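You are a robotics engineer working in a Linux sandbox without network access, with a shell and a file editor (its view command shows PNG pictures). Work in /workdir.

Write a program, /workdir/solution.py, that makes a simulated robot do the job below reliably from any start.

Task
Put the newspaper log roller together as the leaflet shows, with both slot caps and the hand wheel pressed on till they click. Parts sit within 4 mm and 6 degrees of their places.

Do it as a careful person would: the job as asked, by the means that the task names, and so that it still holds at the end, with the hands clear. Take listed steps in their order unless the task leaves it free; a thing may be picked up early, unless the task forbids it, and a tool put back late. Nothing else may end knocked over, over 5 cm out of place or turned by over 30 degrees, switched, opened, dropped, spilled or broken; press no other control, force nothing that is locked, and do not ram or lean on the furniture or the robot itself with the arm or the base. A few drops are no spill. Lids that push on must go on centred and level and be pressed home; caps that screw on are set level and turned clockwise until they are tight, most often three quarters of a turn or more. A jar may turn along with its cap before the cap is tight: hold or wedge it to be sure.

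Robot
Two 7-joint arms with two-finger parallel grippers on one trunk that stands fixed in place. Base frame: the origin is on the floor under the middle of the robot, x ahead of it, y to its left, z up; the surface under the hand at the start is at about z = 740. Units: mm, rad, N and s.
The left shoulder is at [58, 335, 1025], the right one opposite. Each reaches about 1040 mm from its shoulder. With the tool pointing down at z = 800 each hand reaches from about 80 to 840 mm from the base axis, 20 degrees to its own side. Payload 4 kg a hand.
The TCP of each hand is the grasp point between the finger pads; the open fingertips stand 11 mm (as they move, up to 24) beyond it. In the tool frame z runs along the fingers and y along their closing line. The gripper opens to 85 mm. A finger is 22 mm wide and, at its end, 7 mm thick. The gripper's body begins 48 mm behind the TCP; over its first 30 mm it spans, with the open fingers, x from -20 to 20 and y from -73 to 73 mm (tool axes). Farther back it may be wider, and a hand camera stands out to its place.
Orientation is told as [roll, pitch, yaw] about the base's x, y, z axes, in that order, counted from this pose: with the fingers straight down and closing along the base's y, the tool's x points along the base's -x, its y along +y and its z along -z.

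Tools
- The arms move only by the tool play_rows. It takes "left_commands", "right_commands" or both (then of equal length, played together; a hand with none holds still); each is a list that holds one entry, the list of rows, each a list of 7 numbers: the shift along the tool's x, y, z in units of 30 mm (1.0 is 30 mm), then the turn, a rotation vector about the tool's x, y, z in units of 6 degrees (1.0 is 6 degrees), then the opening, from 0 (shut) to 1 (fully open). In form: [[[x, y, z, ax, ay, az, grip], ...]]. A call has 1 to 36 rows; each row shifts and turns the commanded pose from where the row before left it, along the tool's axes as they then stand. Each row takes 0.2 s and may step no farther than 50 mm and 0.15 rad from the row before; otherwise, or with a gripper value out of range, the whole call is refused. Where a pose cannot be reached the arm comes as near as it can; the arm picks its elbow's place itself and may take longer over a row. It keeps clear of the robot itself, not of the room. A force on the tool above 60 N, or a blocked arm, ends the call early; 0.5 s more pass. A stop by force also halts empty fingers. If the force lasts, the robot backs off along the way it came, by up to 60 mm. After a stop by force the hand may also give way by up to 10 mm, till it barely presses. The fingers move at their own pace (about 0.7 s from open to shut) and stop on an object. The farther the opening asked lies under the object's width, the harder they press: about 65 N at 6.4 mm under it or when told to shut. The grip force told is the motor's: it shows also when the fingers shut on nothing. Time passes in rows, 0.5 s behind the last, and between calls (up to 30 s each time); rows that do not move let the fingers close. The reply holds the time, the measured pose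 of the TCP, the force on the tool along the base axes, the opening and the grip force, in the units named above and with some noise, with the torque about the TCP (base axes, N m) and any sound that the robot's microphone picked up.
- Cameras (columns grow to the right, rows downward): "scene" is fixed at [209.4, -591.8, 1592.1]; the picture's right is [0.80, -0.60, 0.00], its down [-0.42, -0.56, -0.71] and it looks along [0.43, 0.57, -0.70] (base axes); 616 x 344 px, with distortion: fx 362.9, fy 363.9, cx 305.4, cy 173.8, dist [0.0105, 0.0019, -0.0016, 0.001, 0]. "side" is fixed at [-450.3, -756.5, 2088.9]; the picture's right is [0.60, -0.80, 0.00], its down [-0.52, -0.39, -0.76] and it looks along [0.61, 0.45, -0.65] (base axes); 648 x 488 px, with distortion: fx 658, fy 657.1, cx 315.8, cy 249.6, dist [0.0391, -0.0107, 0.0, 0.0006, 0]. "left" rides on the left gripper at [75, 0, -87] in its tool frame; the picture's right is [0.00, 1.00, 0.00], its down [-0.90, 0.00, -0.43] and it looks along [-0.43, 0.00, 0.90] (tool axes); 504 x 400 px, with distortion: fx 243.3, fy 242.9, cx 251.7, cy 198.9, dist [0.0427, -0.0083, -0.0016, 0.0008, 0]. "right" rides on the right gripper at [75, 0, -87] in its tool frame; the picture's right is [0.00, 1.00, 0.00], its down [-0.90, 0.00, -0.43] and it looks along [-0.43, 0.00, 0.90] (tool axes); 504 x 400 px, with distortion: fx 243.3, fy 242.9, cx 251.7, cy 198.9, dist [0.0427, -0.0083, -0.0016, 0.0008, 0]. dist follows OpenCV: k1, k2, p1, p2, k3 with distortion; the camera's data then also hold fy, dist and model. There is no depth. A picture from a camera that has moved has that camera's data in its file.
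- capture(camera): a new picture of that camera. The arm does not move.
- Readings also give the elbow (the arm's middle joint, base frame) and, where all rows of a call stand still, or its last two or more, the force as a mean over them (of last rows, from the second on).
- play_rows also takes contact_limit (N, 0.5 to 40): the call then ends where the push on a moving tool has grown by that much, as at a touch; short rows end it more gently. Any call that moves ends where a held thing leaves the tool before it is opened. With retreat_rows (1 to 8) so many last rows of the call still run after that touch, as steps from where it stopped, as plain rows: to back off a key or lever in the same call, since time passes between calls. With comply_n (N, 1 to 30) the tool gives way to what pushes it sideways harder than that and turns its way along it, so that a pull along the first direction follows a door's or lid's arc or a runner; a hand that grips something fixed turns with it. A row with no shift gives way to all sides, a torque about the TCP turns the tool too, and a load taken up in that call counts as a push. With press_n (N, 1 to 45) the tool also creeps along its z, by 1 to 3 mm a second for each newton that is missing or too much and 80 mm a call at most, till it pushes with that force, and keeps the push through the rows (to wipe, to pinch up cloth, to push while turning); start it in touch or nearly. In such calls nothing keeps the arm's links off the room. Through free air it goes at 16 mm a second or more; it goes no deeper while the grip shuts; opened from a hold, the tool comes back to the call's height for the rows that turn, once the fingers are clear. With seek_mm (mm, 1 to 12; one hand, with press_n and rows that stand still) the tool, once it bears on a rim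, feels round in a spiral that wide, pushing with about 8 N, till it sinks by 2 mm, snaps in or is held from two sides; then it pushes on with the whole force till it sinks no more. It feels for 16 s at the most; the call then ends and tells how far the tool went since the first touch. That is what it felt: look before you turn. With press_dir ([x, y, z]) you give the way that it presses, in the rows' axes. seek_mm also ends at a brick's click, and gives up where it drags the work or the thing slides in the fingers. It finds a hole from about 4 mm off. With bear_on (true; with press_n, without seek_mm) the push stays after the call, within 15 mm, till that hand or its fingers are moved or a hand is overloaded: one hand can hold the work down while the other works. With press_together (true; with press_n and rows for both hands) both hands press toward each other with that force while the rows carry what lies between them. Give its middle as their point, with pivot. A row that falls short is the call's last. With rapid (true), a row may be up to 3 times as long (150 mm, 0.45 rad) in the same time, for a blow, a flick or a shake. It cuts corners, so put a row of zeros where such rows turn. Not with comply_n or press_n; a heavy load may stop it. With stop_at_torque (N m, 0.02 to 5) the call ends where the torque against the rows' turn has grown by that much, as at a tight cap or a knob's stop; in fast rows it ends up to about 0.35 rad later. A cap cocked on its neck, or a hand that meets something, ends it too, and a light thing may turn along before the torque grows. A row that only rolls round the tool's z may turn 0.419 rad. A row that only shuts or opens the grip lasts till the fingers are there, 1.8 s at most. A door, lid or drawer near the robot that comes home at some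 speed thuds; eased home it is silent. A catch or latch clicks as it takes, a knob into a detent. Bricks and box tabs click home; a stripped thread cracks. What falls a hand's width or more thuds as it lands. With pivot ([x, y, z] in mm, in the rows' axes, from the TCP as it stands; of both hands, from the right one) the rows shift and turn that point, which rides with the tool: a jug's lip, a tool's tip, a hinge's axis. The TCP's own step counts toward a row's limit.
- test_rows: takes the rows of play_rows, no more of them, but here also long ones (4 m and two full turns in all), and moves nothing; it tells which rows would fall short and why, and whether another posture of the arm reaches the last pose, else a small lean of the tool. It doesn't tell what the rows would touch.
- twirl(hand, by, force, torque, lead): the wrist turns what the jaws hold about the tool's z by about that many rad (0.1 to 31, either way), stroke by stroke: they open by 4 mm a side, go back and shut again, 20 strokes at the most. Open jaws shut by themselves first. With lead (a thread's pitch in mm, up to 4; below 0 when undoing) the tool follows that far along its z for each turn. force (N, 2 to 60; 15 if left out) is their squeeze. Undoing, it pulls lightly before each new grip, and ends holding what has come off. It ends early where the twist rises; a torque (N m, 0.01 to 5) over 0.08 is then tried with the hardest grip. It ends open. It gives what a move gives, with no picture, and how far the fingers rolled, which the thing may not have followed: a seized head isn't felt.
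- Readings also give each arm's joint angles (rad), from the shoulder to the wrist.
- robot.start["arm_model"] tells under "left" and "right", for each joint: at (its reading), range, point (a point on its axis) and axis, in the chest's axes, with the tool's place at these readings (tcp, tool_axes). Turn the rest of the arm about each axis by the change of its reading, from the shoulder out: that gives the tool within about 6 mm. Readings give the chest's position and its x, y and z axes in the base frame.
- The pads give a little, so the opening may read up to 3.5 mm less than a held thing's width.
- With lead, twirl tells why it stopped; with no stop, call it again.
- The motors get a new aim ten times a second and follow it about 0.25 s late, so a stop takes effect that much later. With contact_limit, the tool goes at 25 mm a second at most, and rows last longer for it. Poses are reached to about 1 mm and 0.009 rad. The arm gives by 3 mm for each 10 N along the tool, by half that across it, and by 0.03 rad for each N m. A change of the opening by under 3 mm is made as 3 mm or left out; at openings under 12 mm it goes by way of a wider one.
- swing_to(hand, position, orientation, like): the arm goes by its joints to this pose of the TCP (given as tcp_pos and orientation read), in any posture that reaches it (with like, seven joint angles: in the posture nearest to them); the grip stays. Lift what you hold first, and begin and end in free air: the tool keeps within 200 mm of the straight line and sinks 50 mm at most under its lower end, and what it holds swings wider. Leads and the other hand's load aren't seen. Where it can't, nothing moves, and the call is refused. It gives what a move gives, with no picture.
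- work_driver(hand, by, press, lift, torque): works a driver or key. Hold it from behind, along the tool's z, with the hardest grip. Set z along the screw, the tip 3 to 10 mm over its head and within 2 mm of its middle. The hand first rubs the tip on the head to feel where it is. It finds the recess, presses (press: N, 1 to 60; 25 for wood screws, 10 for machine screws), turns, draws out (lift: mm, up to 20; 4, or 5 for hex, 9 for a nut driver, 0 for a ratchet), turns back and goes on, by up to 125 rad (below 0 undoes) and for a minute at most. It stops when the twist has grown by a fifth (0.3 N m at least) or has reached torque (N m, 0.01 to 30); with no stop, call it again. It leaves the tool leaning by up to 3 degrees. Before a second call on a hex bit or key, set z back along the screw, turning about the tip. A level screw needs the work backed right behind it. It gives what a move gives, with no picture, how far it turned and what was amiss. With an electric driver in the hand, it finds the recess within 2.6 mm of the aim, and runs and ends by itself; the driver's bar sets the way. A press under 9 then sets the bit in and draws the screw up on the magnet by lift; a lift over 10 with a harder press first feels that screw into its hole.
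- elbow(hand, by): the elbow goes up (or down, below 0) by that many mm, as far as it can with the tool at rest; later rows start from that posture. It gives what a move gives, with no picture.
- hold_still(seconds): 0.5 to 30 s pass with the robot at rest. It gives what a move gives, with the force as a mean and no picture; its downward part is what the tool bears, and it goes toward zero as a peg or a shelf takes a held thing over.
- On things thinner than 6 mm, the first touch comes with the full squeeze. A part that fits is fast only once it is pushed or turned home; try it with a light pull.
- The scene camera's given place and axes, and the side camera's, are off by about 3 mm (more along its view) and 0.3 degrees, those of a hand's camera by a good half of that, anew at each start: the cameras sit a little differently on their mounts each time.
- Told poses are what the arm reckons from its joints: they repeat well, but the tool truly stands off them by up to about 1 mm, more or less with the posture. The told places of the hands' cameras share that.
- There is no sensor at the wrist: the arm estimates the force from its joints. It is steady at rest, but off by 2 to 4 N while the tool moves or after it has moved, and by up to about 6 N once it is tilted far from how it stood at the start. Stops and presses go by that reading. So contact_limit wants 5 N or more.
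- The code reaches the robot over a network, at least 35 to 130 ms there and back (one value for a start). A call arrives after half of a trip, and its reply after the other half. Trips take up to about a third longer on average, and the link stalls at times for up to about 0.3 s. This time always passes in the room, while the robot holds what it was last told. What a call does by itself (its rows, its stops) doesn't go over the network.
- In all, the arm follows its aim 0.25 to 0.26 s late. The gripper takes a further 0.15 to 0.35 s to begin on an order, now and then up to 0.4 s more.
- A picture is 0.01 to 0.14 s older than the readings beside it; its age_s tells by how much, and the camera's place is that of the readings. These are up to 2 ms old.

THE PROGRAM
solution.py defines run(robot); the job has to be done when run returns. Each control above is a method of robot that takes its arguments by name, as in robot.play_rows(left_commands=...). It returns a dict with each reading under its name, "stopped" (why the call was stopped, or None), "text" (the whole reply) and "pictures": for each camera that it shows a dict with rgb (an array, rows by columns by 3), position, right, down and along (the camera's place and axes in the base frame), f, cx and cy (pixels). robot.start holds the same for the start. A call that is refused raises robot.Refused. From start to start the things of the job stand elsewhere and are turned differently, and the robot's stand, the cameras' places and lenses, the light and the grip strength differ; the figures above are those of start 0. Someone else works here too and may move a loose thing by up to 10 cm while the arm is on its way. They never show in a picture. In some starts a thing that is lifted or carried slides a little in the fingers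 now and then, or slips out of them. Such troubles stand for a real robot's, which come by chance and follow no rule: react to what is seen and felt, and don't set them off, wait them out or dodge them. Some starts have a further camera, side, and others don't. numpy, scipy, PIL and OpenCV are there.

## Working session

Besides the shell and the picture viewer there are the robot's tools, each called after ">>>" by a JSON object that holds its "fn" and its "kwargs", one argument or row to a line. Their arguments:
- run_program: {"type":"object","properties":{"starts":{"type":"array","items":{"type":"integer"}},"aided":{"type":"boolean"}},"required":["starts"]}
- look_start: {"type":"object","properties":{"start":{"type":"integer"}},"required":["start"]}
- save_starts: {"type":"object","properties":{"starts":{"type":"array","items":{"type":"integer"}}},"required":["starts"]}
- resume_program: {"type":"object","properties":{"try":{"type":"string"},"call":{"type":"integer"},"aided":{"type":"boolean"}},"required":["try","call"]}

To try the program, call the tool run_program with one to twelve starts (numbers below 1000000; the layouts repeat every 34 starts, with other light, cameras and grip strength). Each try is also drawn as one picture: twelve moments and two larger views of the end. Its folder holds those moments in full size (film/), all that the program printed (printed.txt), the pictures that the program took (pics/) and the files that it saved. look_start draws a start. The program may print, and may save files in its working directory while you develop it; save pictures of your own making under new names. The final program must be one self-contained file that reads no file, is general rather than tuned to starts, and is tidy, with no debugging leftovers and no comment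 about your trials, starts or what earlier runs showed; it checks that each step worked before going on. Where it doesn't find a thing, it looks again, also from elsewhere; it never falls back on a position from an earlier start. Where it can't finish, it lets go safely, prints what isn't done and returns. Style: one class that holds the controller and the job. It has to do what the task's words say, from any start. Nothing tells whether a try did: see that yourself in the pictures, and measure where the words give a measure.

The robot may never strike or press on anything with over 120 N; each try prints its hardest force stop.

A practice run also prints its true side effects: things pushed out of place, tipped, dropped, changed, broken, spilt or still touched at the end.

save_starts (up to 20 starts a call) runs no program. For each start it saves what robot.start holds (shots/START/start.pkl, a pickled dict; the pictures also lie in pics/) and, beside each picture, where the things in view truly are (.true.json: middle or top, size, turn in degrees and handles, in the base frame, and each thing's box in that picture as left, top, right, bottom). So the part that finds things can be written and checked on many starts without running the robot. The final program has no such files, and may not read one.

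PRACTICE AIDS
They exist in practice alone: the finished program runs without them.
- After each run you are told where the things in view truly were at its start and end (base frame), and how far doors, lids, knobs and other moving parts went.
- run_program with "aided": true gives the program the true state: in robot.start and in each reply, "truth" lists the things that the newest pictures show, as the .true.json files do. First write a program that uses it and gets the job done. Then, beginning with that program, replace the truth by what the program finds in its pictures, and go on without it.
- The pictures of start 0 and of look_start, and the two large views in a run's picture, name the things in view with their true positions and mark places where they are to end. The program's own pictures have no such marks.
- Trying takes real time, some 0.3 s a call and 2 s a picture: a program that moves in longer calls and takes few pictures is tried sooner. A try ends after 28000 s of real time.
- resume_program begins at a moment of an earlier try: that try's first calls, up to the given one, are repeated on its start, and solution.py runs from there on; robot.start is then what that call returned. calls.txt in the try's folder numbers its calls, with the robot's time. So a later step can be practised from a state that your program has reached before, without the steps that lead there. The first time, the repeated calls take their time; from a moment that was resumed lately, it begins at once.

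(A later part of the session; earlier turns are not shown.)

```bash
cd /workdir && ls -la . src dev runs && cat src/a_geo.py src/b_parts.py
```

```text
.:
total 92
drwxr-xr-x  9 agent agent  4096 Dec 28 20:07 .
drwxr-xr-x 22 root  root   4096 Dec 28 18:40 ..
drwxr-xr-x  2 agent agent  4096 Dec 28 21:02 dev
drwxr-xr-x  2 agent agent  4096 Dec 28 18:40 pics
drwxr-xr-x 27 agent agent  4096 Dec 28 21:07 runs
drwxr-xr-x 36 agent agent  4096 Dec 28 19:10 shots
-rw-r--r--  1 agent agent 49743 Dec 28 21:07 solution.py
drwxr-xr-x  2 agent agent  4096 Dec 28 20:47 src
drwxr-xr-x  3 agent agent  4096 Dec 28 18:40 start0
drwxr-xr-x  2 agent agent  4096 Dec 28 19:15 view

dev:
total 180
drwxr-xr-x 2 agent agent 4096 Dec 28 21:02 .
drwxr-xr-x 9 agent agent 4096 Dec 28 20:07 ..
-rw-r--r-- 1 agent agent  199 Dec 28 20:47 build.py
-rw-r--r-- 1 agent agent 1937 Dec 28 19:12 cam.py
-rw-r--r-- 1 agent agent  908 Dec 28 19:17 d1.py
-rw-r--r-- 1 agent agent  892 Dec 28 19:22 d2.py
-rw-r--r-- 1 agent agent 3387 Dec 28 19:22 d3.py
-rw-r--r-- 1 agent agent 4070 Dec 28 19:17 dims.py
-rw-r--r-- 1 agent agent  417 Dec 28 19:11 e1.py
-rw-r--r-- 1 agent agent 2143 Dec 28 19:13 e2.py
-rw-r--r-- 1 agent agent 1834 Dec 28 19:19 e3.py
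-rw-r--r-- 1 agent agent 2163 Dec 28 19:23 e4.py
-rw-r--r-- 1 agent agent  739 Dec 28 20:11 e5.py
-rw-r--r-- 1 agent agent  198 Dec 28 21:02 exp.py
-rw-r--r-- 1 agent agent 5587 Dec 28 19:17 geo.py
-rw-r--r-- 1 agent agent  570 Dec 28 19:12 leaf.py
-rw-r--r-- 1 agent agent 1761 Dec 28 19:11 lib0.py
-rw-r--r-- 1 agent agent 2743 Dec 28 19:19 lib1.py
-rw-r--r-- 1 agent agent 1032 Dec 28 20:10 logs.py
-rw-r--r-- 1 agent agent  593 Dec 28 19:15 mont.py
-rw-r--r-- 1 agent agent 1625 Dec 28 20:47 p1.py
-rw-r--r-- 1 agent agent  861 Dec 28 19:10 summ.py
-rw-r--r-- 1 agent agent  994 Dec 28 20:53 t1.py
-rw-r--r-- 1 agent agent  573 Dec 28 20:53 t2.py
-rw-r--r-- 1 agent agent  473 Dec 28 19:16 t3.py
-rw-r--r-- 1 agent agent  890 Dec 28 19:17 t4.py
-rw-r--r-- 1 agent agent  870 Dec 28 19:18 t5.py
-rw-r--r-- 1 agent agent  241 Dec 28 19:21 t6.py
-rw-r--r-- 1 agent agent  911 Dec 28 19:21 t7.py
-rw-r--r-- 1 agent agent 2416 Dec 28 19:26 t8.py
-rw-r--r-- 1 agent agent  707 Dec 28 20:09 tail.py
-rw-r--r-- 1 agent agent  964 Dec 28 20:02 u1.py
-rw-r--r-- 1 agent agent 1939 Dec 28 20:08 u2.py
-rw-r--r-- 1 agent agent  597 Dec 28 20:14 u3.py
-rw-r--r-- 1 agent agent 1674 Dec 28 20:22 v1.py
-rw-r--r-- 1 agent agent 1666 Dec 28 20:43 v2.py
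-rw-r--r-- 1 agent agent 1560 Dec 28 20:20 v3.py
-rw-r--r-- 1 agent agent 1187 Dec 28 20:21 v4.py
-rw-r--r-- 1 agent agent  995 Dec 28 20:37 v5.py
-rw-r--r-- 1 agent agent 1382 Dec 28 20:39 v6.py
-rw-r--r-- 1 agent agent  403 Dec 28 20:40 v7.py
-rw-r--r-- 1 agent agent 1068 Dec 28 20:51 v8.py
-rw-r--r-- 1 agent agent 2592 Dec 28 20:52 v9.py
-rw-r--r-- 1 agent agent  972 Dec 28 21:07 x1.py

runs:
total 108
drwxr-xr-x 27 agent agent 4096 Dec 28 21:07 .
drwxr-xr-x  9 agent agent 4096 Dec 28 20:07 ..
drwxr-xr-x  3 agent agent 4096 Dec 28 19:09 002_start1
drwxr-xr-x  4 agent agent 4096 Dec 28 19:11 004_start30
drwxr-xr-x  4 agent agent 4096 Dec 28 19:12 005_start30
drwxr-xr-x  4 agent agent 4096 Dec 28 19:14 006_start30
drwxr-xr-x  4 agent agent 4096 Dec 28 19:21 007_start30
drwxr-xr-x  4 agent agent 4096 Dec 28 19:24 008_start30
drwxr-xr-x  4 agent agent 4096 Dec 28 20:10 009_start0
drwxr-xr-x  4 agent agent 4096 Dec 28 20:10 009_start5
drwxr-xr-x  4 agent agent 4096 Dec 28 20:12 010_start0
drwxr-xr-x  4 agent agent 4096 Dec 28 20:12 010_start1
drwxr-xr-x  4 agent agent 4096 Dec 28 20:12 010_start13
drwxr-xr-x  4 agent agent 4096 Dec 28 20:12 010_start15
drwxr-xr-x  4 agent agent 4096 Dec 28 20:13 010_start17
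drwxr-xr-x  4 agent agent 4096 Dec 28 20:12 010_start2
drwxr-xr-x  4 agent agent 4096 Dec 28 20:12 010_start25
drwxr-xr-x  4 agent agent 4096 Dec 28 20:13 010_start27
drwxr-xr-x  4 agent agent 4096 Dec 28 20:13 010_start28
drwxr-xr-x  4 agent agent 4096 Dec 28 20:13 010_start30
drwxr-xr-x  4 agent agent 4096 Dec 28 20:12 010_start4
drwxr-xr-x  4 agent agent 4096 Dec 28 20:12 010_start5
drwxr-xr-x  4 agent agent 4096 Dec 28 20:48 011_start30
drwxr-xr-x  4 agent agent 4096 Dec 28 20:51 012_start30
drwxr-xr-x  4 agent agent 4096 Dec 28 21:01 013_start30
drwxr-xr-x  3 agent agent 4096 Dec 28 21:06 014_start30
drwxr-xr-x  3 agent agent 4096 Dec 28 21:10 015_start30

src:
total 68
drwxr-xr-x 2 agent agent  4096 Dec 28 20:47 .
drwxr-xr-x 9 agent agent  4096 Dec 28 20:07 ..
-rw-r--r-- 1 agent agent  5459 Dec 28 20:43 a_geo.py
-rw-r--r-- 1 agent agent  8321 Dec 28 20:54 b_parts.py
-rw-r--r-- 1 agent agent 16732 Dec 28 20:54 c_vision.py
-rw-r--r-- 1 agent agent  5463 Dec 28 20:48 d_reach.py
-rw-r--r-- 1 agent agent 12088 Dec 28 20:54 e_job.py
"""Puts the newspaper log roller together as its leaflet shows.

Every thing is a few convex solids. The hand cameras find it by its colour and
outline and measure it by its edges. A grasp is chosen that suits both the
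place where a part lies and the place where it belongs; over that place the
part is measured again in the fingers, and then it is lowered by feel.
Units are mm, rad and N; a pose is a 4 x 4 matrix in the robot's base frame.
"""
from functools import lru_cache
from itertools import product
from types import SimpleNamespace as Data

import cv2
import numpy as np
from numpy.linalg import inv, norm
from scipy.spatial import ConvexHull
from scipy.spatial.transform import Rotation

TABLE = 740.0
TABLE_AREA = ((250, 1000), (-720, 720))
UP = np.array([0.0, 0.0, 1.0])
HANDS = ('left', 'right')


# Poses and solids

def pose(shift=(0, 0, 0), turn=(0, 0, 0)):
    """The pose with this origin and this rotation vector."""
    T = np.eye(4)
    T[:3, :3] = cv2.Rodrigues(np.array(turn, float))[0]
    T[:3, 3] = shift
    return T


def turned(axis, degrees):
    return pose(turn=np.eye(3)[axis] * np.radians(degrees))


def shifted(T, shift):
    return pose(shift) @ T


def carry(T, points):
    return np.asarray(points, float) @ T[:3, :3].T + T[:3, 3]


def turn_of(T):
    return Rotation.from_matrix(T[:3, :3]).as_rotvec()


def apart(A, B):
    """The distance and the angle in degrees between two poses."""
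    return norm(A[:3, 3] - B[:3, 3]), np.degrees(norm(turn_of(inv(A) @ B)))


def box(xs, ys, zs):
    return np.array(list(product(xs, ys, zs)), float)


def rod(axis, centre, radius, ends, sides=24):
    angles = np.arange(sides) * 2 * np.pi / sides
    radius /= np.sqrt(np.cos(np.pi / sides))
    ring = centre + radius * np.c_[np.cos(angles), np.sin(angles)]
    return np.vstack([np.insert(ring, axis, end, axis=1) for end in ends])


def rim(outer, inner, zs, y=0):
    """Four walls round a rectangle, given by its outer and inner half sizes."""
    return ([box((-outer[0], outer[0]), (y + s * inner[1], y + s * outer[1]), zs) for s in (1, -1)]
            + [box((s * inner[0], s * outer[0]), (y - inner[1], y + inner[1]), zs) for s in (1, -1)])


def faces(solid):
    planes = ConvexHull(solid).equations
    return planes[np.unique(planes.round(5), axis=0, return_index=True)[1]]


def edge_samples(solid, step):
    """Rows of: a point on an edge, the edge's direction, both faces' normals, a weight."""
    hull = ConvexHull(solid)
    rows = []
    for face, neighbours in enumerate(hull.neighbors):
        for k, other in enumerate(neighbours):
            first, second = hull.equations[face, :3], hull.equations[other, :3]
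            if other > face and first @ second < 0.99999:
                a, b = solid[np.delete(hull.simplices[face], k)]
                length = norm(b - a)
                count = max(1, int(length / step))
                rows += [[*(a + (i + 0.5) / count * (b - a)), *((b - a) / length), *first, *second,
                          min(1, length / step)] for i in range(count)]
    return np.array(rows)


def shape(body, trim=(), holes=(), step=3.0):
    """A model from the solids that have the thing's colour, its other solids and its holes."""
    solids = [*body, *trim]
    planes = [faces(solid) for solid in solids]
    rows = [edge_samples(hole, step) for hole in holes]
    for solid, own in zip(solids, planes):
        edges = edge_samples(solid, step)
        for other in planes:
            if other is not own:
                edges = edges[(edges[:, :3] @ other[:, :3].T + other[:, 3]).max(1) > 0.01]
        rows.append(edges)
    rows = np.vstack(rows)
    corners = np.vstack(body)
    low, high = corners.min(0), corners.max(0)
    inside = np.random.default_rng(0).uniform(low, high, (6000, 3))
    inside = inside[gap(stack(planes[:len(body)]), inside) < -0.5][:150]
    return Data(body=body, solids=solids, planes=planes, walls=stack(planes), core=inside,
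                points=rows[:, :3], along=rows[:, 3:6], normals=(rows[:, 6:9], rows[:, 9:12]),
                weight=rows[:, 12], smooth=(rows[:, 6:9] * rows[:, 9:12]).sum(1) > 0.85,
                centre=(low + high) / 2, radius=norm(np.vstack(solids) - (low + high) / 2, axis=1).max())


def stack(planes):
    """The face planes of several convex solids, made ready for gap() and hidden()."""
    return Data(planes=np.vstack(planes), starts=np.cumsum([0] + [len(p) for p in planes[:-1]]))


def walls_of(things):
    """The faces of these things, in the base frame."""
    return stack([planes @ back for thing in things for back in [inv(thing.T)] for planes in thing.shape.planes])


def gap(walls, points):
    """How far each point is at least from the solids; below zero inside one."""
    heights = points @ walls.planes[:, :3].T + walls.planes[:, 3]
    return np.maximum.reduceat(heights, walls.starts, axis=1).min(1)


def hidden(walls, points, eye, grow):
    """Which points the solids, grown by so much, hide from the eye."""
    near = points @ walls.planes[:, :3].T + walls.planes[:, 3] - grow
    far = walls.planes[:, :3] @ eye + walls.planes[:, 3] - grow
    crossing = near / np.where(near == far, 1, near - far)
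    enters = np.where(near > 0, np.where(far > 0, 2, crossing), 0)
    leaves = np.where((near <= 0) & (far > 0), crossing, 1)
    return (np.maximum.reduceat(enters, walls.starts, axis=1)
            < np.minimum.reduceat(leaves, walls.starts, axis=1)).any(1)


# The things of the job, each in the axes that it has on the finished machine:
# x away from the robot, y along the shafts to the left, z up.

def cheek_solids():
    def prong(*levels):
        return np.vstack([box((s * inner, s * outer), (-6, 6), (z,)) for inner, outer, z in levels])
    solids = [box((-35, 35), (-6, 6), (-60, -4))]
    for s in (1, -1):
        solids += [prong((6.3, 35, -4), (6.3, 19.7, 25)), prong((6.3, 19.7, 25), (6.3, 19.7, 57), (7.7, 19.7, 60))]
    return solids


def base_shape():
    trim = rim((32, 95), (29, 92), (18, 23))
    for s in (1, -1):
        trim += rim((39.3, 10.3), (35.5, 6.5), (18, 38), s * 112)
        trim += [rod(2, (-60, s * 70), 8, (18, 62)), rod(2, (-60, s * 70), 4, (62, 78))]
        trim += [rod(2, (x, s * 138), 7, (18, 19), 16) for x in (-72.5, 57.5)]
    return shape([box((-85, 70), (-150, 150), (0, 18))], trim, step=4)


def leaflet_shape():
    """The leaflet's stand, known by the two large pictures at the foot of its sheet."""
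    sheet = pose((-96.5, 0, 0)) @ turned(1, -63)
    pictures = ([(16, -32), (16, -163), (86, -163), (86, -32)],
                [(48, 151), (16, 79), (39, 51), (71, 69), (95, 125)])
    body = [carry(sheet, [(*corner, z) for corner in outline for z in (0, -1.5)]) for outline in pictures]
    stand = np.vstack([box((-95.5, 96.5), (-210, 210), (0,)), box((39,), (-210, 210), (264,))])
    return shape(body, [stand], step=8)


def lie(height, turn=np.eye(4), rest=None):
    """A way to lie: the height of the thing's middle, its attitude, and the rest under it."""
    return Data(T=pose((0, 0, height)) @ turn, rest=rest and shape(rest, step=20))


def grip(axis, width, points, bites, squeeze=85):
    """A way to hold: the closing axis, where the pads meet it, and how far the tips go past."""
    return Data(axis=axis, width=width, points=points, bites=bites, shut=max(width - squeeze, 0))


def trough_shape():
    def outline(x, y, z):
        return np.vstack([box((-x, x), (2.5 - y, y - 2.5), (z,)), box((2.5 - x, x - 2.5), (-y, y), (z,))])
    return shape([np.vstack([outline(26.6, 89.6, -14), outline(27.1, 90.1, 14)])], holes=[box((-25, 25), (-88, 88), (-14, 14.1))])


def shaft_rest(top):
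    return [box((-26, 26), (-80, 80), (0, 8))] + [box((-21, 21), (s * 66, s * 80), (8, top)) for s in (1, -1)]


SAME = np.eye(4)
HALF_TURN = [SAME, turned(2, 180)]
ROUND = [turned(1, 15 * k) for k in range(24)]
ON_SIDE, ON_FACE, ON_BACK, UPSIDE_DOWN = turned(1, 90), turned(0, -90), turned(0, 90), turned(1, 180)

BASE = Data(name='base', colour='wood', shape=base_shape(), lies=[lie(0)], twins=[SAME])
LEAFLET = Data(name='leaflet', colour='print', shape=leaflet_shape(), lies=[lie(0)], twins=[SAME])
TROUGH = Data(
    name='water trough', colour='blue', twins=HALF_TURN,
    shape=trough_shape(),
    lies=[lie(14), lie(14, UPSIDE_DOWN), lie(27.5, ON_SIDE)],
    grips=[grip(0, 55, [(0, y, 5) for y in (0, -12, 12, -35, 35)], (10, 5), squeeze=5)])
CHEEK = Data(
    name='side cheek', colour='green', twins=HALF_TURN, shape=shape(cheek_solids()),
    lies=[lie(68, rest=[box((-45, 45), (-22, 22), (0, 8)), box((-42, 42), (-13, 13), (8, 26))]),
          lie(60), lie(6, ON_BACK), lie(35, ON_SIDE)],
    grips=[grip(1, 12, [(0, 0, 45)], (14, 7)), grip(0, 40, [(0, 0, 45)], (14, 7, 2))])
SPINDLE = Data(
    name='winding spindle', colour='steel', twins=ROUND,
    shape=shape([rod(1, (0, 0), 11, (-104.4, 104.4)), rod(1, (0, 0), 6, (104.4, 121)),
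                 rod(1, (0, 0), 6, (-148.5, -104.4))], [rod(1, (0, 0), 9, (-134.7, -131.4))]),
    lies=[lie(19, rest=shaft_rest(19)), lie(11)],
    grips=[grip(0, 22, [(0, y, 0) for y in (0, -10, 10, -20, 20)], (7, 3))])
ROLLER = Data(
    name='pressure roller', colour='dark', twins=[a @ b for a in HALF_TURN for b in ROUND],
    shape=shape([rod(1, (0, 0), 16, (-104.4, 104.4))], [rod(1, (0, 0), 6, (s * 104.4, s * 121.8)) for s in (1, -1)]),
    lies=[lie(24, rest=shaft_rest(24)), lie(16)],
    grips=[grip(0, 32, [(0, y, 0) for y in (0, -10, 10, -20, 20)], (9, 4))])
CAP = Data(
    name='slot cap', colour='dark', twins=HALF_TURN, shape=shape([box((-23.5, 23.5), (-9.5, 9.5), (-8, 8))], step=2),
    lies=[lie(8), lie(9.5, ON_BACK), lie(23.5, ON_SIDE)],
    grips=[grip(1, 19, [(0, 0, 2)], (7, 3)), grip(0, 47, [(0, 0, 2)], (7, 3))])
BOARD = Data(
    name='feed board', colour='wood', twins=[a @ b for a in HALF_TURN for b in (SAME, UPSIDE_DOWN)],
    shape=shape([box((-18, 18), (-95, 95), (-6, 6))], holes=[rod(2, (0, s * 70), 4.3, (-6.1, 6.1)) for s in (1, -1)]),
    lies=[lie(6), lie(18, ON_SIDE)],
    grips=[grip(0, 36, [(0, y, 2) for y in (0, -12, 12, -30, 30)], (3, 0))])
WHEEL = Data(
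    name='hand wheel', colour='yellow', twins=ROUND,
    shape=shape([rod(1, (0, 0), 26, (-16, 1), 32), rod(1, (0, 0), 12, (1, 16))], holes=[rod(1, (0, 0), 7.5, (8, 16.1))]),
    lies=[lie(32, rest=[box((-35, 35), (-42, 28), (0, 8)), box((-25, 25), (-24, 8), (8, 18))]),
          lie(16, ON_BACK), lie(16, ON_FACE), lie(26)],
    grips=[grip(0, 52, [(0, -7.5, 0)], (10, 6))])


COLLAR = np.array([(x, y, 0) for x in (-7, 0, 7) for y in range(-137, -128)], float)


def leaflet_step(kind, place, depth, way=(0, 0, -1), click=False, let_go=0):
    """A part's place on the base, the way and depth it goes in, and how far short of it the fingers open."""
    return Data(kind=kind, T=pose(place), depth=depth, way=np.array(way, float), click=click, let_go=let_go)


STEPS = [leaflet_step(TROUGH, (0, 0, 32), 5),
         leaflet_step(CHEEK, (0, -112, 78), 20),
         leaflet_step(CHEEK, (0, 112, 78), 20),
         leaflet_step(SPINDLE, (0, 0, 80), 69),
         leaflet_step(ROLLER, (0, 0, 107), 47),
         leaflet_step(CAP, (0, -112, 134), 12, click=True),
         leaflet_step(CAP, (0, 112, 134), 12, click=True),
         leaflet_step(BOARD, (-60, 0, 68), 16, let_go=8),
         leaflet_step(WHEEL, (0, -151, 80), 14, way=(0, 1, 0), click=True)]


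def thing_at(kind, T, way=None, score=1):
    return Data(kind=kind, shape=kind.shape, T=T, way=way, score=score)


def rests_of(things):
    """The holders and rests that these things lie on."""
    return [Data(shape=thing.way.rest, T=thing.T @ inv(thing.way.T)) for thing in things if thing.way and thing.way.rest]


# The gripper, in the tool's axes

CAMERA = np.array([75.0, 0.0, -87.0])


def tip_reach(opening):
    """How far the fingertips stand beyond the TCP."""
    return 11 + 53.9 * (np.sqrt(1 - ((opening / 2 - 5.1) / 57) ** 2) - 0.755)


@lru_cache(None)
def gripper_shape(opening):
    """What the gripper hides from its own camera."""
    tip, half = tip_reach(opening), opening / 2
    solids = [np.vstack([box((-20, 20), (-20, 20), (-53,)), box((-38, 38), (-34, 34), (-70, -160))])]
    for s in (1, -1):
        def slab(x, ys, zs):
            return box((-x, x), s * np.array(ys), zs)
        solids += [slab(11, (half, half + 6.5), (tip - 37.5, tip)),
                   np.vstack([slab(7, (half + 6, half + 11), (tip - 7,)), slab(13, (half + 2, half + 13), (tip - 40, tip - 50))]),
                   np.vstack([slab(13, (half + 2, half + 13), (tip - 50,)), slab(20, (5, 22), (-80,))]),
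                   np.vstack([slab(13, (half + 10, half + 27), (tip - 45,)), slab(13, (half + 31.5,), (tip - 50,)),
                              slab(13, (25, 60 + opening / 7), (-62 - opening / 5, -90))])]
    return Data(solids=solids, planes=[faces(solid) for solid in solids])


@lru_cache(None)
def hand_points(opening):
    """Points all over the gripper, its camera and the wrist, to keep them clear of things."""
    housing = [box((-59, 105), (-20, 20), (-78, -118)), box((0, 75), (-47, 47), (-135, -160)),
               rod(2, (0, 0), 52, (-160, -360), 8)]
    return np.vstack([*(solids := gripper_shape(opening).solids + housing),
                      *(edge_samples(solid, 7 + 13 * (np.ptp(solid) > 200))[:, :3] for solid in solids)])


def pad_shape(opening):
    """The outline of the two finger pads, by which a hand camera is calibrated."""
    tip, sides = tip_reach(opening) + 1, np.array([0.1, 6.6]) + opening / 2
    pads = shape([np.vstack([box((-11, 11), s * sides, (tip - 35, tip - 3.5)), box((-7.5, 7.5), s * sides, (tip,))])
                  for s in (1, -1)], step=1.5)
    pads.smooth[:] = True
    pads.weight *= pads.points[:, 2] > tip - 34
    return pads
```

```bash
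cd /workdir && cat src/c_vision.py
```

```text
# Seeing

LIKELY, SURE = 0.3, 0.45


def colours_of(image):
    """The picture scaled to the table's white, and a mask for each colour of the things."""
    logs = np.log(image + 5)
    tint = logs[..., :2] - logs[..., 1:]
    light = image.mean(2)
    plain = (light > 0.7 * np.percentile(light, 90)) & (np.abs(tint[..., 0] - np.median(tint[light > np.percentile(light, 85)][:, 0])) < 0.05)
    image = image / np.median(image[plain], axis=0)
    logs = np.log(image + 0.02)
    red, yellow, light = logs[..., 0] - logs[..., 1], logs[..., 1] - logs[..., 2], image.mean(2)
    grey = (np.abs(red) < 0.09) & (np.abs(yellow) < 0.16)
    around = cv2.medianBlur(np.clip(150 * light, 0, 255).astype(np.uint8), 61) / 150
    return image * 200, dict(
        blue=(yellow < -0.14) & (red < -0.06),
        green=(red < -0.09) & (yellow > 0.08),
        yellow=(yellow > 0.68) & (red > 0.05),
        wood=(red > 0.09) & (yellow > 0.2) & (yellow < 0.7),
        dark=(light < 0.5) & (np.abs(red) < 0.13) & (np.abs(yellow) < 0.2),
        brass=(red > 0.06) & (yellow > 0.2),
        steel=grey & (light > 0.3),
        shine=grey & (light > 0.3) & (np.abs(light - np.maximum(around, 0.8)) > 0.12),
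        print=light < 0.6,
        white=grey & (light > 0.8))


def view_of(picture, hand, tool, opening, mount):
    """A hand camera's picture with all that is needed to measure in it."""
    T = np.eye(4)
    T[:3] = np.column_stack([picture[key] for key in ('right', 'down', 'along', 'position')])
    T[:3, :3] = Rotation.from_matrix(T[:3, :3]).as_matrix()
    image, colours = colours_of(cv2.GaussianBlur(picture['rgb'].astype(np.float32), (0, 0), 0.7))
    return Data(T=T @ mount, image=image, colours=colours, size=np.array(image.shape[1::-1]),
                focus=np.array([picture['f'], picture.get('fy', picture['f'])]),
                centre=np.array([picture['cx'], picture['cy']]), lens=picture.get('dist', np.zeros(5)),
                hand=hand, opening=opening, gripper=Data(shape=gripper_shape(round(opening)), T=tool))


def project(view, points):
    local = (points - view.T[:3, 3]) @ view.T[:3, :3]
    x, y = np.clip(local[:, :2] / np.maximum(local[:, 2:], 1e-3), -1.6, 1.6).T
    k1, k2, p1, p2, k3 = view.lens
    r2 = x * x + y * y
    scale = 1 + r2 * (k1 + r2 * (k2 + r2 * k3))
    return np.c_[x * scale + 2 * p1 * x * y + p2 * (r2 + 2 * x * x),
                 y * scale + 2 * p2 * x * y + p1 * (r2 + 2 * y * y)] * view.focus + view.centre


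def on_level(view, pixel, z):
    """Where the ray of this pixel meets the level z."""
    bent = (np.asarray(pixel) - view.centre) / view.focus
    ray = view.T[:3, :3] @ [*bent / (1 + view.lens[0] * bent @ bent), 1]
    return view.T[:3, 3] + ray * (z - view.T[2, 3]) / min(ray[2], -0.05)


def in_sight(view, points, others):
    """The indices of the points that lie in the picture, with none of these things before them."""
    pixels = project(view, points)
    index = np.flatnonzero(((pixels > 3) & (pixels < view.size - 4)).all(1))
    if not len(index):
        return index
    eye, middle = view.T[:3, 3], points[index].mean(0)
    spread, way = norm(points[index] - middle, axis=1).max(), middle - eye
    near = [view.gripper] if view.gripper else []
    for thing in others:
        offset = carry(thing.T, thing.shape.centre) - eye
        if norm(offset - way * np.clip(offset @ way / (way @ way), 0, 1)) < spread + thing.shape.radius:
            near.append(thing)
    return index[~hidden(walls_of(near), points[index], eye, 0.8)] if near else index


def edges_in_sight(view, thing, others, outline_only=False):
    """The edge samples that the camera should see: points, directions and weights."""
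    model = thing.shape
    eye = carry(inv(thing.T), view.T[:3, 3])
    first, second = (((eye - model.points) * normal).sum(1) > 0 for normal in model.normals)
    index = np.flatnonzero(np.where(model.smooth | outline_only, first ^ second, first | second))
    index = index[in_sight(view, carry(thing.T, model.points[index]), [t for t in others if t is not thing])]
    index = index[~hidden(model.walls, model.points[index], eye, -0.02)]
    return carry(thing.T, model.points[index]), model.along[index] @ thing.T[:3, :3].T, model.weight[index]


def find_edges(view, points, along, reach):
    """For each edge sample: its pixel and normal, the offset to the nearest clear edge, and its strength."""
    pixels = project(view, points)
    tangent = project(view, points + 0.2 * along) - pixels
    tangent /= norm(tangent, axis=1, keepdims=True) + 1e-9
    normal = tangent[:, ::-1] * [1, -1]
    steps = np.arange(-reach - 1, reach + 1.01, 0.5)
    line = pixels[:, None] + steps[:, None] * normal[:, None]
    profile = sum(cv2.remap(view.image, (line + side * tangent[:, None]).astype(np.float32), None, cv2.INTER_LINEAR,
                            borderMode=cv2.BORDER_REPLICATE) for side in (-1.2, 0, 1.2)) / 3
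    slope, steps = norm(profile[:, 2:] - profile[:, :-2], axis=2), steps[1:-1]
    peaks = (slope[:, 1:-1] >= slope[:, :-2]) & (slope[:, 1:-1] > slope[:, 2:])
    merit = peaks * np.minimum(slope[:, 1:-1], 25) * np.exp(-0.5 * (steps[1:-1] / (0.6 * reach)) ** 2)
    best, rows = merit.argmax(1) + 1, np.arange(len(points))
    before, top, after = (slope[rows, best + k] for k in (-1, 0, 1))
    offset = steps[best] + 0.25 * (before - after) / np.minimum(before - 2 * top + after, -1e-6)
    found = merit.max(1) > 0
    return pixels, normal, offset * found, top * found


def freedom(members, frame, mm, degrees):
    """Lets these things or views move together, by about so much along and round a frame's axes.

    Without a frame each moves in its own axes.
    """
    return Data(members=[(m, SAME if frame is None else inv(m.T) @ frame) for m in members],
                sigma=np.r_[np.broadcast_to(mm, 3), np.radians(np.broadcast_to(degrees, 3))] + 1e-6)


def lying(thing, height=0.0, tilt=0.0):
    """The freedom of a thing that lies on something level."""
    return freedom([thing], pose(thing.T[:3, 3]), (20, 20, height), (tilt, tilt, 15))


def fit(pairs, freedoms, others, reaches=(4, 3, 2, 2, 1.5)):
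    """Moves things and views till each pair of a view and a thing agrees in its edges."""
    sigma = np.concatenate([f.sigma for f in freedoms])
    moved = np.zeros(len(sigma))
    for reach in reaches:
        matrix, vector = np.diag(1 / sigma ** 2), -moved / sigma ** 2
        for view, thing in pairs:
            points, along, weight = edges_in_sight(view, thing, others)
            if len(points) < 3:
                continue
            pixels, normal, offset, strength = find_edges(view, points, along, reach)
            weight = weight * np.clip((strength - 2.5) / 10, 0, 1) / (1 + (offset / (0.3 * reach)) ** 2) ** 2
            slope = np.column_stack([((project(view, points + step) - pixels) * normal).sum(1) / 0.01
                                     for step in 0.01 * np.eye(3)])
            rows = np.zeros((len(points), len(sigma)))
            for k, free in enumerate(freedoms):
                for member, local in free.members:
                    if member is thing or member is view:
                        frame = member.T @ local
                        effect = np.c_[slope @ frame[:3, :3], np.cross(points - frame[:3, 3], slope) @ frame[:3, :3]]
                        rows[:, 6 * k:6 * k + 6] += effect if member is thing else -effect
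            matrix += rows.T @ (rows * weight[:, None])
            vector += rows.T @ (weight * offset)
        step = np.linalg.solve(matrix, vector)
        moved += step
        for free, change in zip(freedoms, step.reshape(-1, 6)):
            for member, local in free.members:
                member.T = member.T @ local @ pose(change[:3], change[3:]) @ inv(local)
    return moved.reshape(-1, 6)


def coloured(view, colour, points, others):
    """For those of the points that are in sight: whether the picture has this colour there."""
    columns, rows = project(view, points[in_sight(view, points, others)]).round().astype(int).T
    return view.colours[colour][rows, columns]


def evidence(thing, views, others):
    """How much of the thing these views show, and the shares of its colour and outline found there."""
    others = [t for t in others if t is not thing]
    colour, collar, outline, found = [], [], np.zeros(3), np.zeros(3)
    for view in views:
        shown = coloured(view, thing.kind.colour, carry(thing.T, thing.shape.core), others)
        if len(shown) < 5:
            continue
        colour += list(shown)
        if thing.kind is SPINDLE and len(shown := coloured(view, 'brass', carry(thing.T, COLLAR), others)):
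            collar.append(shown.any())
        points, along, weight = edges_in_sight(view, thing, others, outline_only=True)
        if len(points):
            _, _, offset, strength = find_edges(view, points, along, 2.5)
            direction = np.abs(along @ thing.T[:3, :3]).argmax(1)
            outline += np.bincount(direction, weight, 3)
            found += np.bincount(direction, weight * np.clip((strength - 2.5) / 4, 0, 1)
                                 * np.clip(2 - np.abs(offset), 0, 1), 3)
    share = sum(colour) / max(len(colour), 1) * (0.5 + 0.5 * np.mean(collar) if collar else 1)
    edges = (found / np.sqrt(outline + 1)).sum() / max((outline / np.sqrt(outline + 1)).sum(), 1)
    return Data(seen=len(colour) / len(thing.shape.core), colour=share, edges=edges, score=share * edges)


def silhouette(view, solids, T, origin=(0, 0), size=None):
    canvas = np.zeros(tuple(view.size if size is None else size)[::-1], np.uint8)
    for solid in solids:
        corners = ((project(view, carry(T, solid)) - origin) * 16).astype(np.int32)
        cv2.fillConvexPoly(canvas, cv2.convexHull(corners), 1, cv2.LINE_8, 4)
    return canvas


def colour_map(view, colour, others):
    """+1 where the picture has this colour, -1 where not, and 0 where a known thing is."""
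    known = silhouette(view, view.gripper.shape.solids, view.gripper.T)
    for thing in others:
        known |= silhouette(view, thing.shape.solids, thing.T)
    return (2 * view.colours[colour].astype(np.float32) - 1) * (cv2.dilate(known, np.ones((5, 5))) == 0)


def template(view, model, T):
    """Weights that add up to 1 on a colour map that shows the model alone, and their top left pixel."""
    pixels = project(view, carry(T, np.vstack(model.body)))
    origin = np.floor(pixels.min(0)).astype(int) - 5
    inside = silhouette(view, model.body, T, origin, np.ceil(pixels.max(0)).astype(int) + 6 - origin)
    border = cv2.dilate(inside, np.ones((9, 9), np.uint8)) - inside
    return (0.65 * inside / max(inside.sum(), 1) - 0.35 * border / max(border.sum(), 1)).astype(np.float32), origin


def guesses(kind, view, others):
    """Rough poses in which a thing of this kind would explain a patch of its colour."""
    signs = colour_map(view, 'shine' if kind is SPINDLE else kind.colour, others)
    white = cv2.findNonZero(cv2.erode(view.colours['white'].astype(np.uint8), np.ones((7, 7))))
    if white is not None:
        signs = np.minimum(signs, cv2.fillConvexPoly(np.zeros_like(signs), cv2.convexHull(white), 1))
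    patches = cv2.morphologyEx((signs > 0).astype(np.uint8), cv2.MORPH_OPEN, np.ones((3, 3)))
    _, _, stats, middles = cv2.connectedComponentsWithStats(cv2.dilate(patches, np.ones((3, 3))))
    margin = 400
    signs = np.pad(signs, margin)
    extent = np.ptp(np.vstack(kind.shape.body), axis=0)
    step = np.clip(30 * np.sort(extent)[1] / extent.max(), 4, 12)
    both_ways = any(apart(twin, HALF_TURN[1])[1] < 1 for twin in kind.twins)
    result = []
    for (left, top, width, height, area), middle in zip(stats[1:], middles[1:]):
        for way in kind.lies:
            spot = on_level(view, middle, TABLE + carry(way.T, kind.shape.centre)[2])
            if not all(low < c < high for c, (low, high) in zip(spot, TABLE_AREA)):
                continue
            for yaw in np.arange(0, 180 if both_ways and way.T[2, 2] else 360, step):
                T = turned(2, yaw) @ way.T
                T[:3, 3] = spot - T[:3, :3] @ kind.shape.centre
                weights, origin = template(view, kind.shape, T)
                if area < 0.15 * (weights > 0).sum() or max(weights.shape) > margin:
                    break
                slack = np.minimum(np.abs([width, height] - np.array(weights.shape[::-1])) // 2 + 12, 100)
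                x, y = np.maximum(origin - slack + margin, 0)
                window = signs[y:y + weights.shape[0] + 2 * slack[1], x:x + weights.shape[1] + 2 * slack[0]]
                _, score, _, at = cv2.minMaxLoc(cv2.matchTemplate(window, weights, cv2.TM_CCORR))
                if score > 0.3:
                    pixel = project(view, spot[None])[0] + np.add(at, (x, y)) - margin - origin
                    T[:3, 3] += on_level(view, pixel, spot[2]) - spot
                    result.append(thing_at(kind, T, way, score))
    return result


def mismatch(kind, A, B):
    """The distance and the least angle between two poses of a thing, counting its look-alike attitudes."""
    relative = A[:3, :3].T @ B[:3, :3]
    best = max(np.trace(relative @ twin[:3, :3]) for twin in kind.twins)
    return norm(A[:3, 3] - B[:3, 3]), np.degrees(np.arccos(np.clip((best - 1) / 2, -1, 1)))


def best_of(rough, views, others, tries=12):
    """Fits the most likely of these rough poses and returns the one with the best evidence, or None."""
    tried, best = [], None
    for guess in sorted(rough, key=lambda g: -g.score):
        kind = guess.kind
        if any(way is guess.way and np.less(mismatch(kind, T, guess.T), (7, 10)).all() for way, T in tried):
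            continue
        tried.append((guess.way, guess.T))
        fit([(view, guess) for view in views], [lying(guess)], others + rests_of([guess]), (6, 4, 3, 2, 1.5))
        guess.proof = proof = evidence(guess, views, others + rests_of([guess]))
        guess.score = proof.score * proof.seen / (proof.seen + 0.2) * (1 if guess.way is kind.lies[0] else 0.85)
        if best is None or guess.score > best.score:
            best = guess
        if len(tried) == tries or best.score > 0.78:
            break
    return best


def find(kind, views, others, hints=()):
    """A thing of this kind that these views show besides the known ones, or None."""
    best = best_of(hints, views, others)
    if best is None or best.score < 0.7:
        rough = sorted((g for view in views for g in guesses(kind, view, others)), key=lambda g: -g.score)[:150]
        for guess in rough:
            core = carry(guess.T, kind.shape.core[:40])
            shown = np.concatenate([coloured(view, kind.colour, core, others) for view in views])
            guess.score *= (shown.sum() / (len(shown) + 1)) ** 2 * (1 if guess.way is kind.lies[0] else 0.8)
        best = max(filter(None, (best, best_of(rough, views, others))), key=lambda g: g.score, default=None)
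    return best if best is not None and best.score > LIKELY else None


def in_fingers(view, held, others):
    """Where a held part is: it may have slid or turned between the pads since it was gripped."""
    tool, options = view.gripper.T, []
    for x, z, angle in product((0, -5, 5), (0, -4, 4, 8, 12), (0, -4, 4)):
        part = thing_at(held.kind, tool @ pose((x, 0, z)) @ turned(1, angle) @ held.gripped)
        fit([(view, part)], [freedom([part], tool, (1.5, 0.3, 2), (0.3, 1, 0.3))], others, (6, 4, 2.5, 1.5))
        slide = inv(tool) @ part.T @ inv(held.gripped)
        part.proof = evidence(part, [view], others)
        part.score = part.proof.score - 0.012 * (abs(slide[0, 3]) + np.degrees(abs(slide[0, 2]))) - 0.003 * abs(slide[2, 3])
        options.append(part)
    return max(options, key=lambda part: part.score)


def calibrate(views, base):
    """Corrects these views for how each hand's camera sits on its mount, and returns the corrections."""
    own = {hand: [view for view in views if view.hand == hand] for hand in HANDS}
    bare = {hand: [Data(**{**vars(view), 'gripper': None}) for view in own[hand]] for hand in HANDS}
    told = {hand: bare[hand][0].T for hand in HANDS}
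    pairs = [(view, base) for view in views]
    pads = [(copy, Data(shape=pad_shape(view.opening), T=view.gripper.T))
            for hand in HANDS for view, copy in zip(own[hand], bare[hand])]
    for stage, reaches in ((pairs, (5, 4, 3, 2)), (pairs + pads, (6, 5, 4, 3, 2, 2, 1.5))):
        freedoms = [freedom(own[hand] + bare[hand], None, (1, 1, 2), 0.17) for hand in HANDS]
        freedoms += [lying(base)] + [freedom([view], None, 0.4, 0.03) for view in views]
        fit(stage, freedoms, [], reaches)
    return {hand: inv(told[hand]) @ bare[hand][0].T for hand in HANDS}
```

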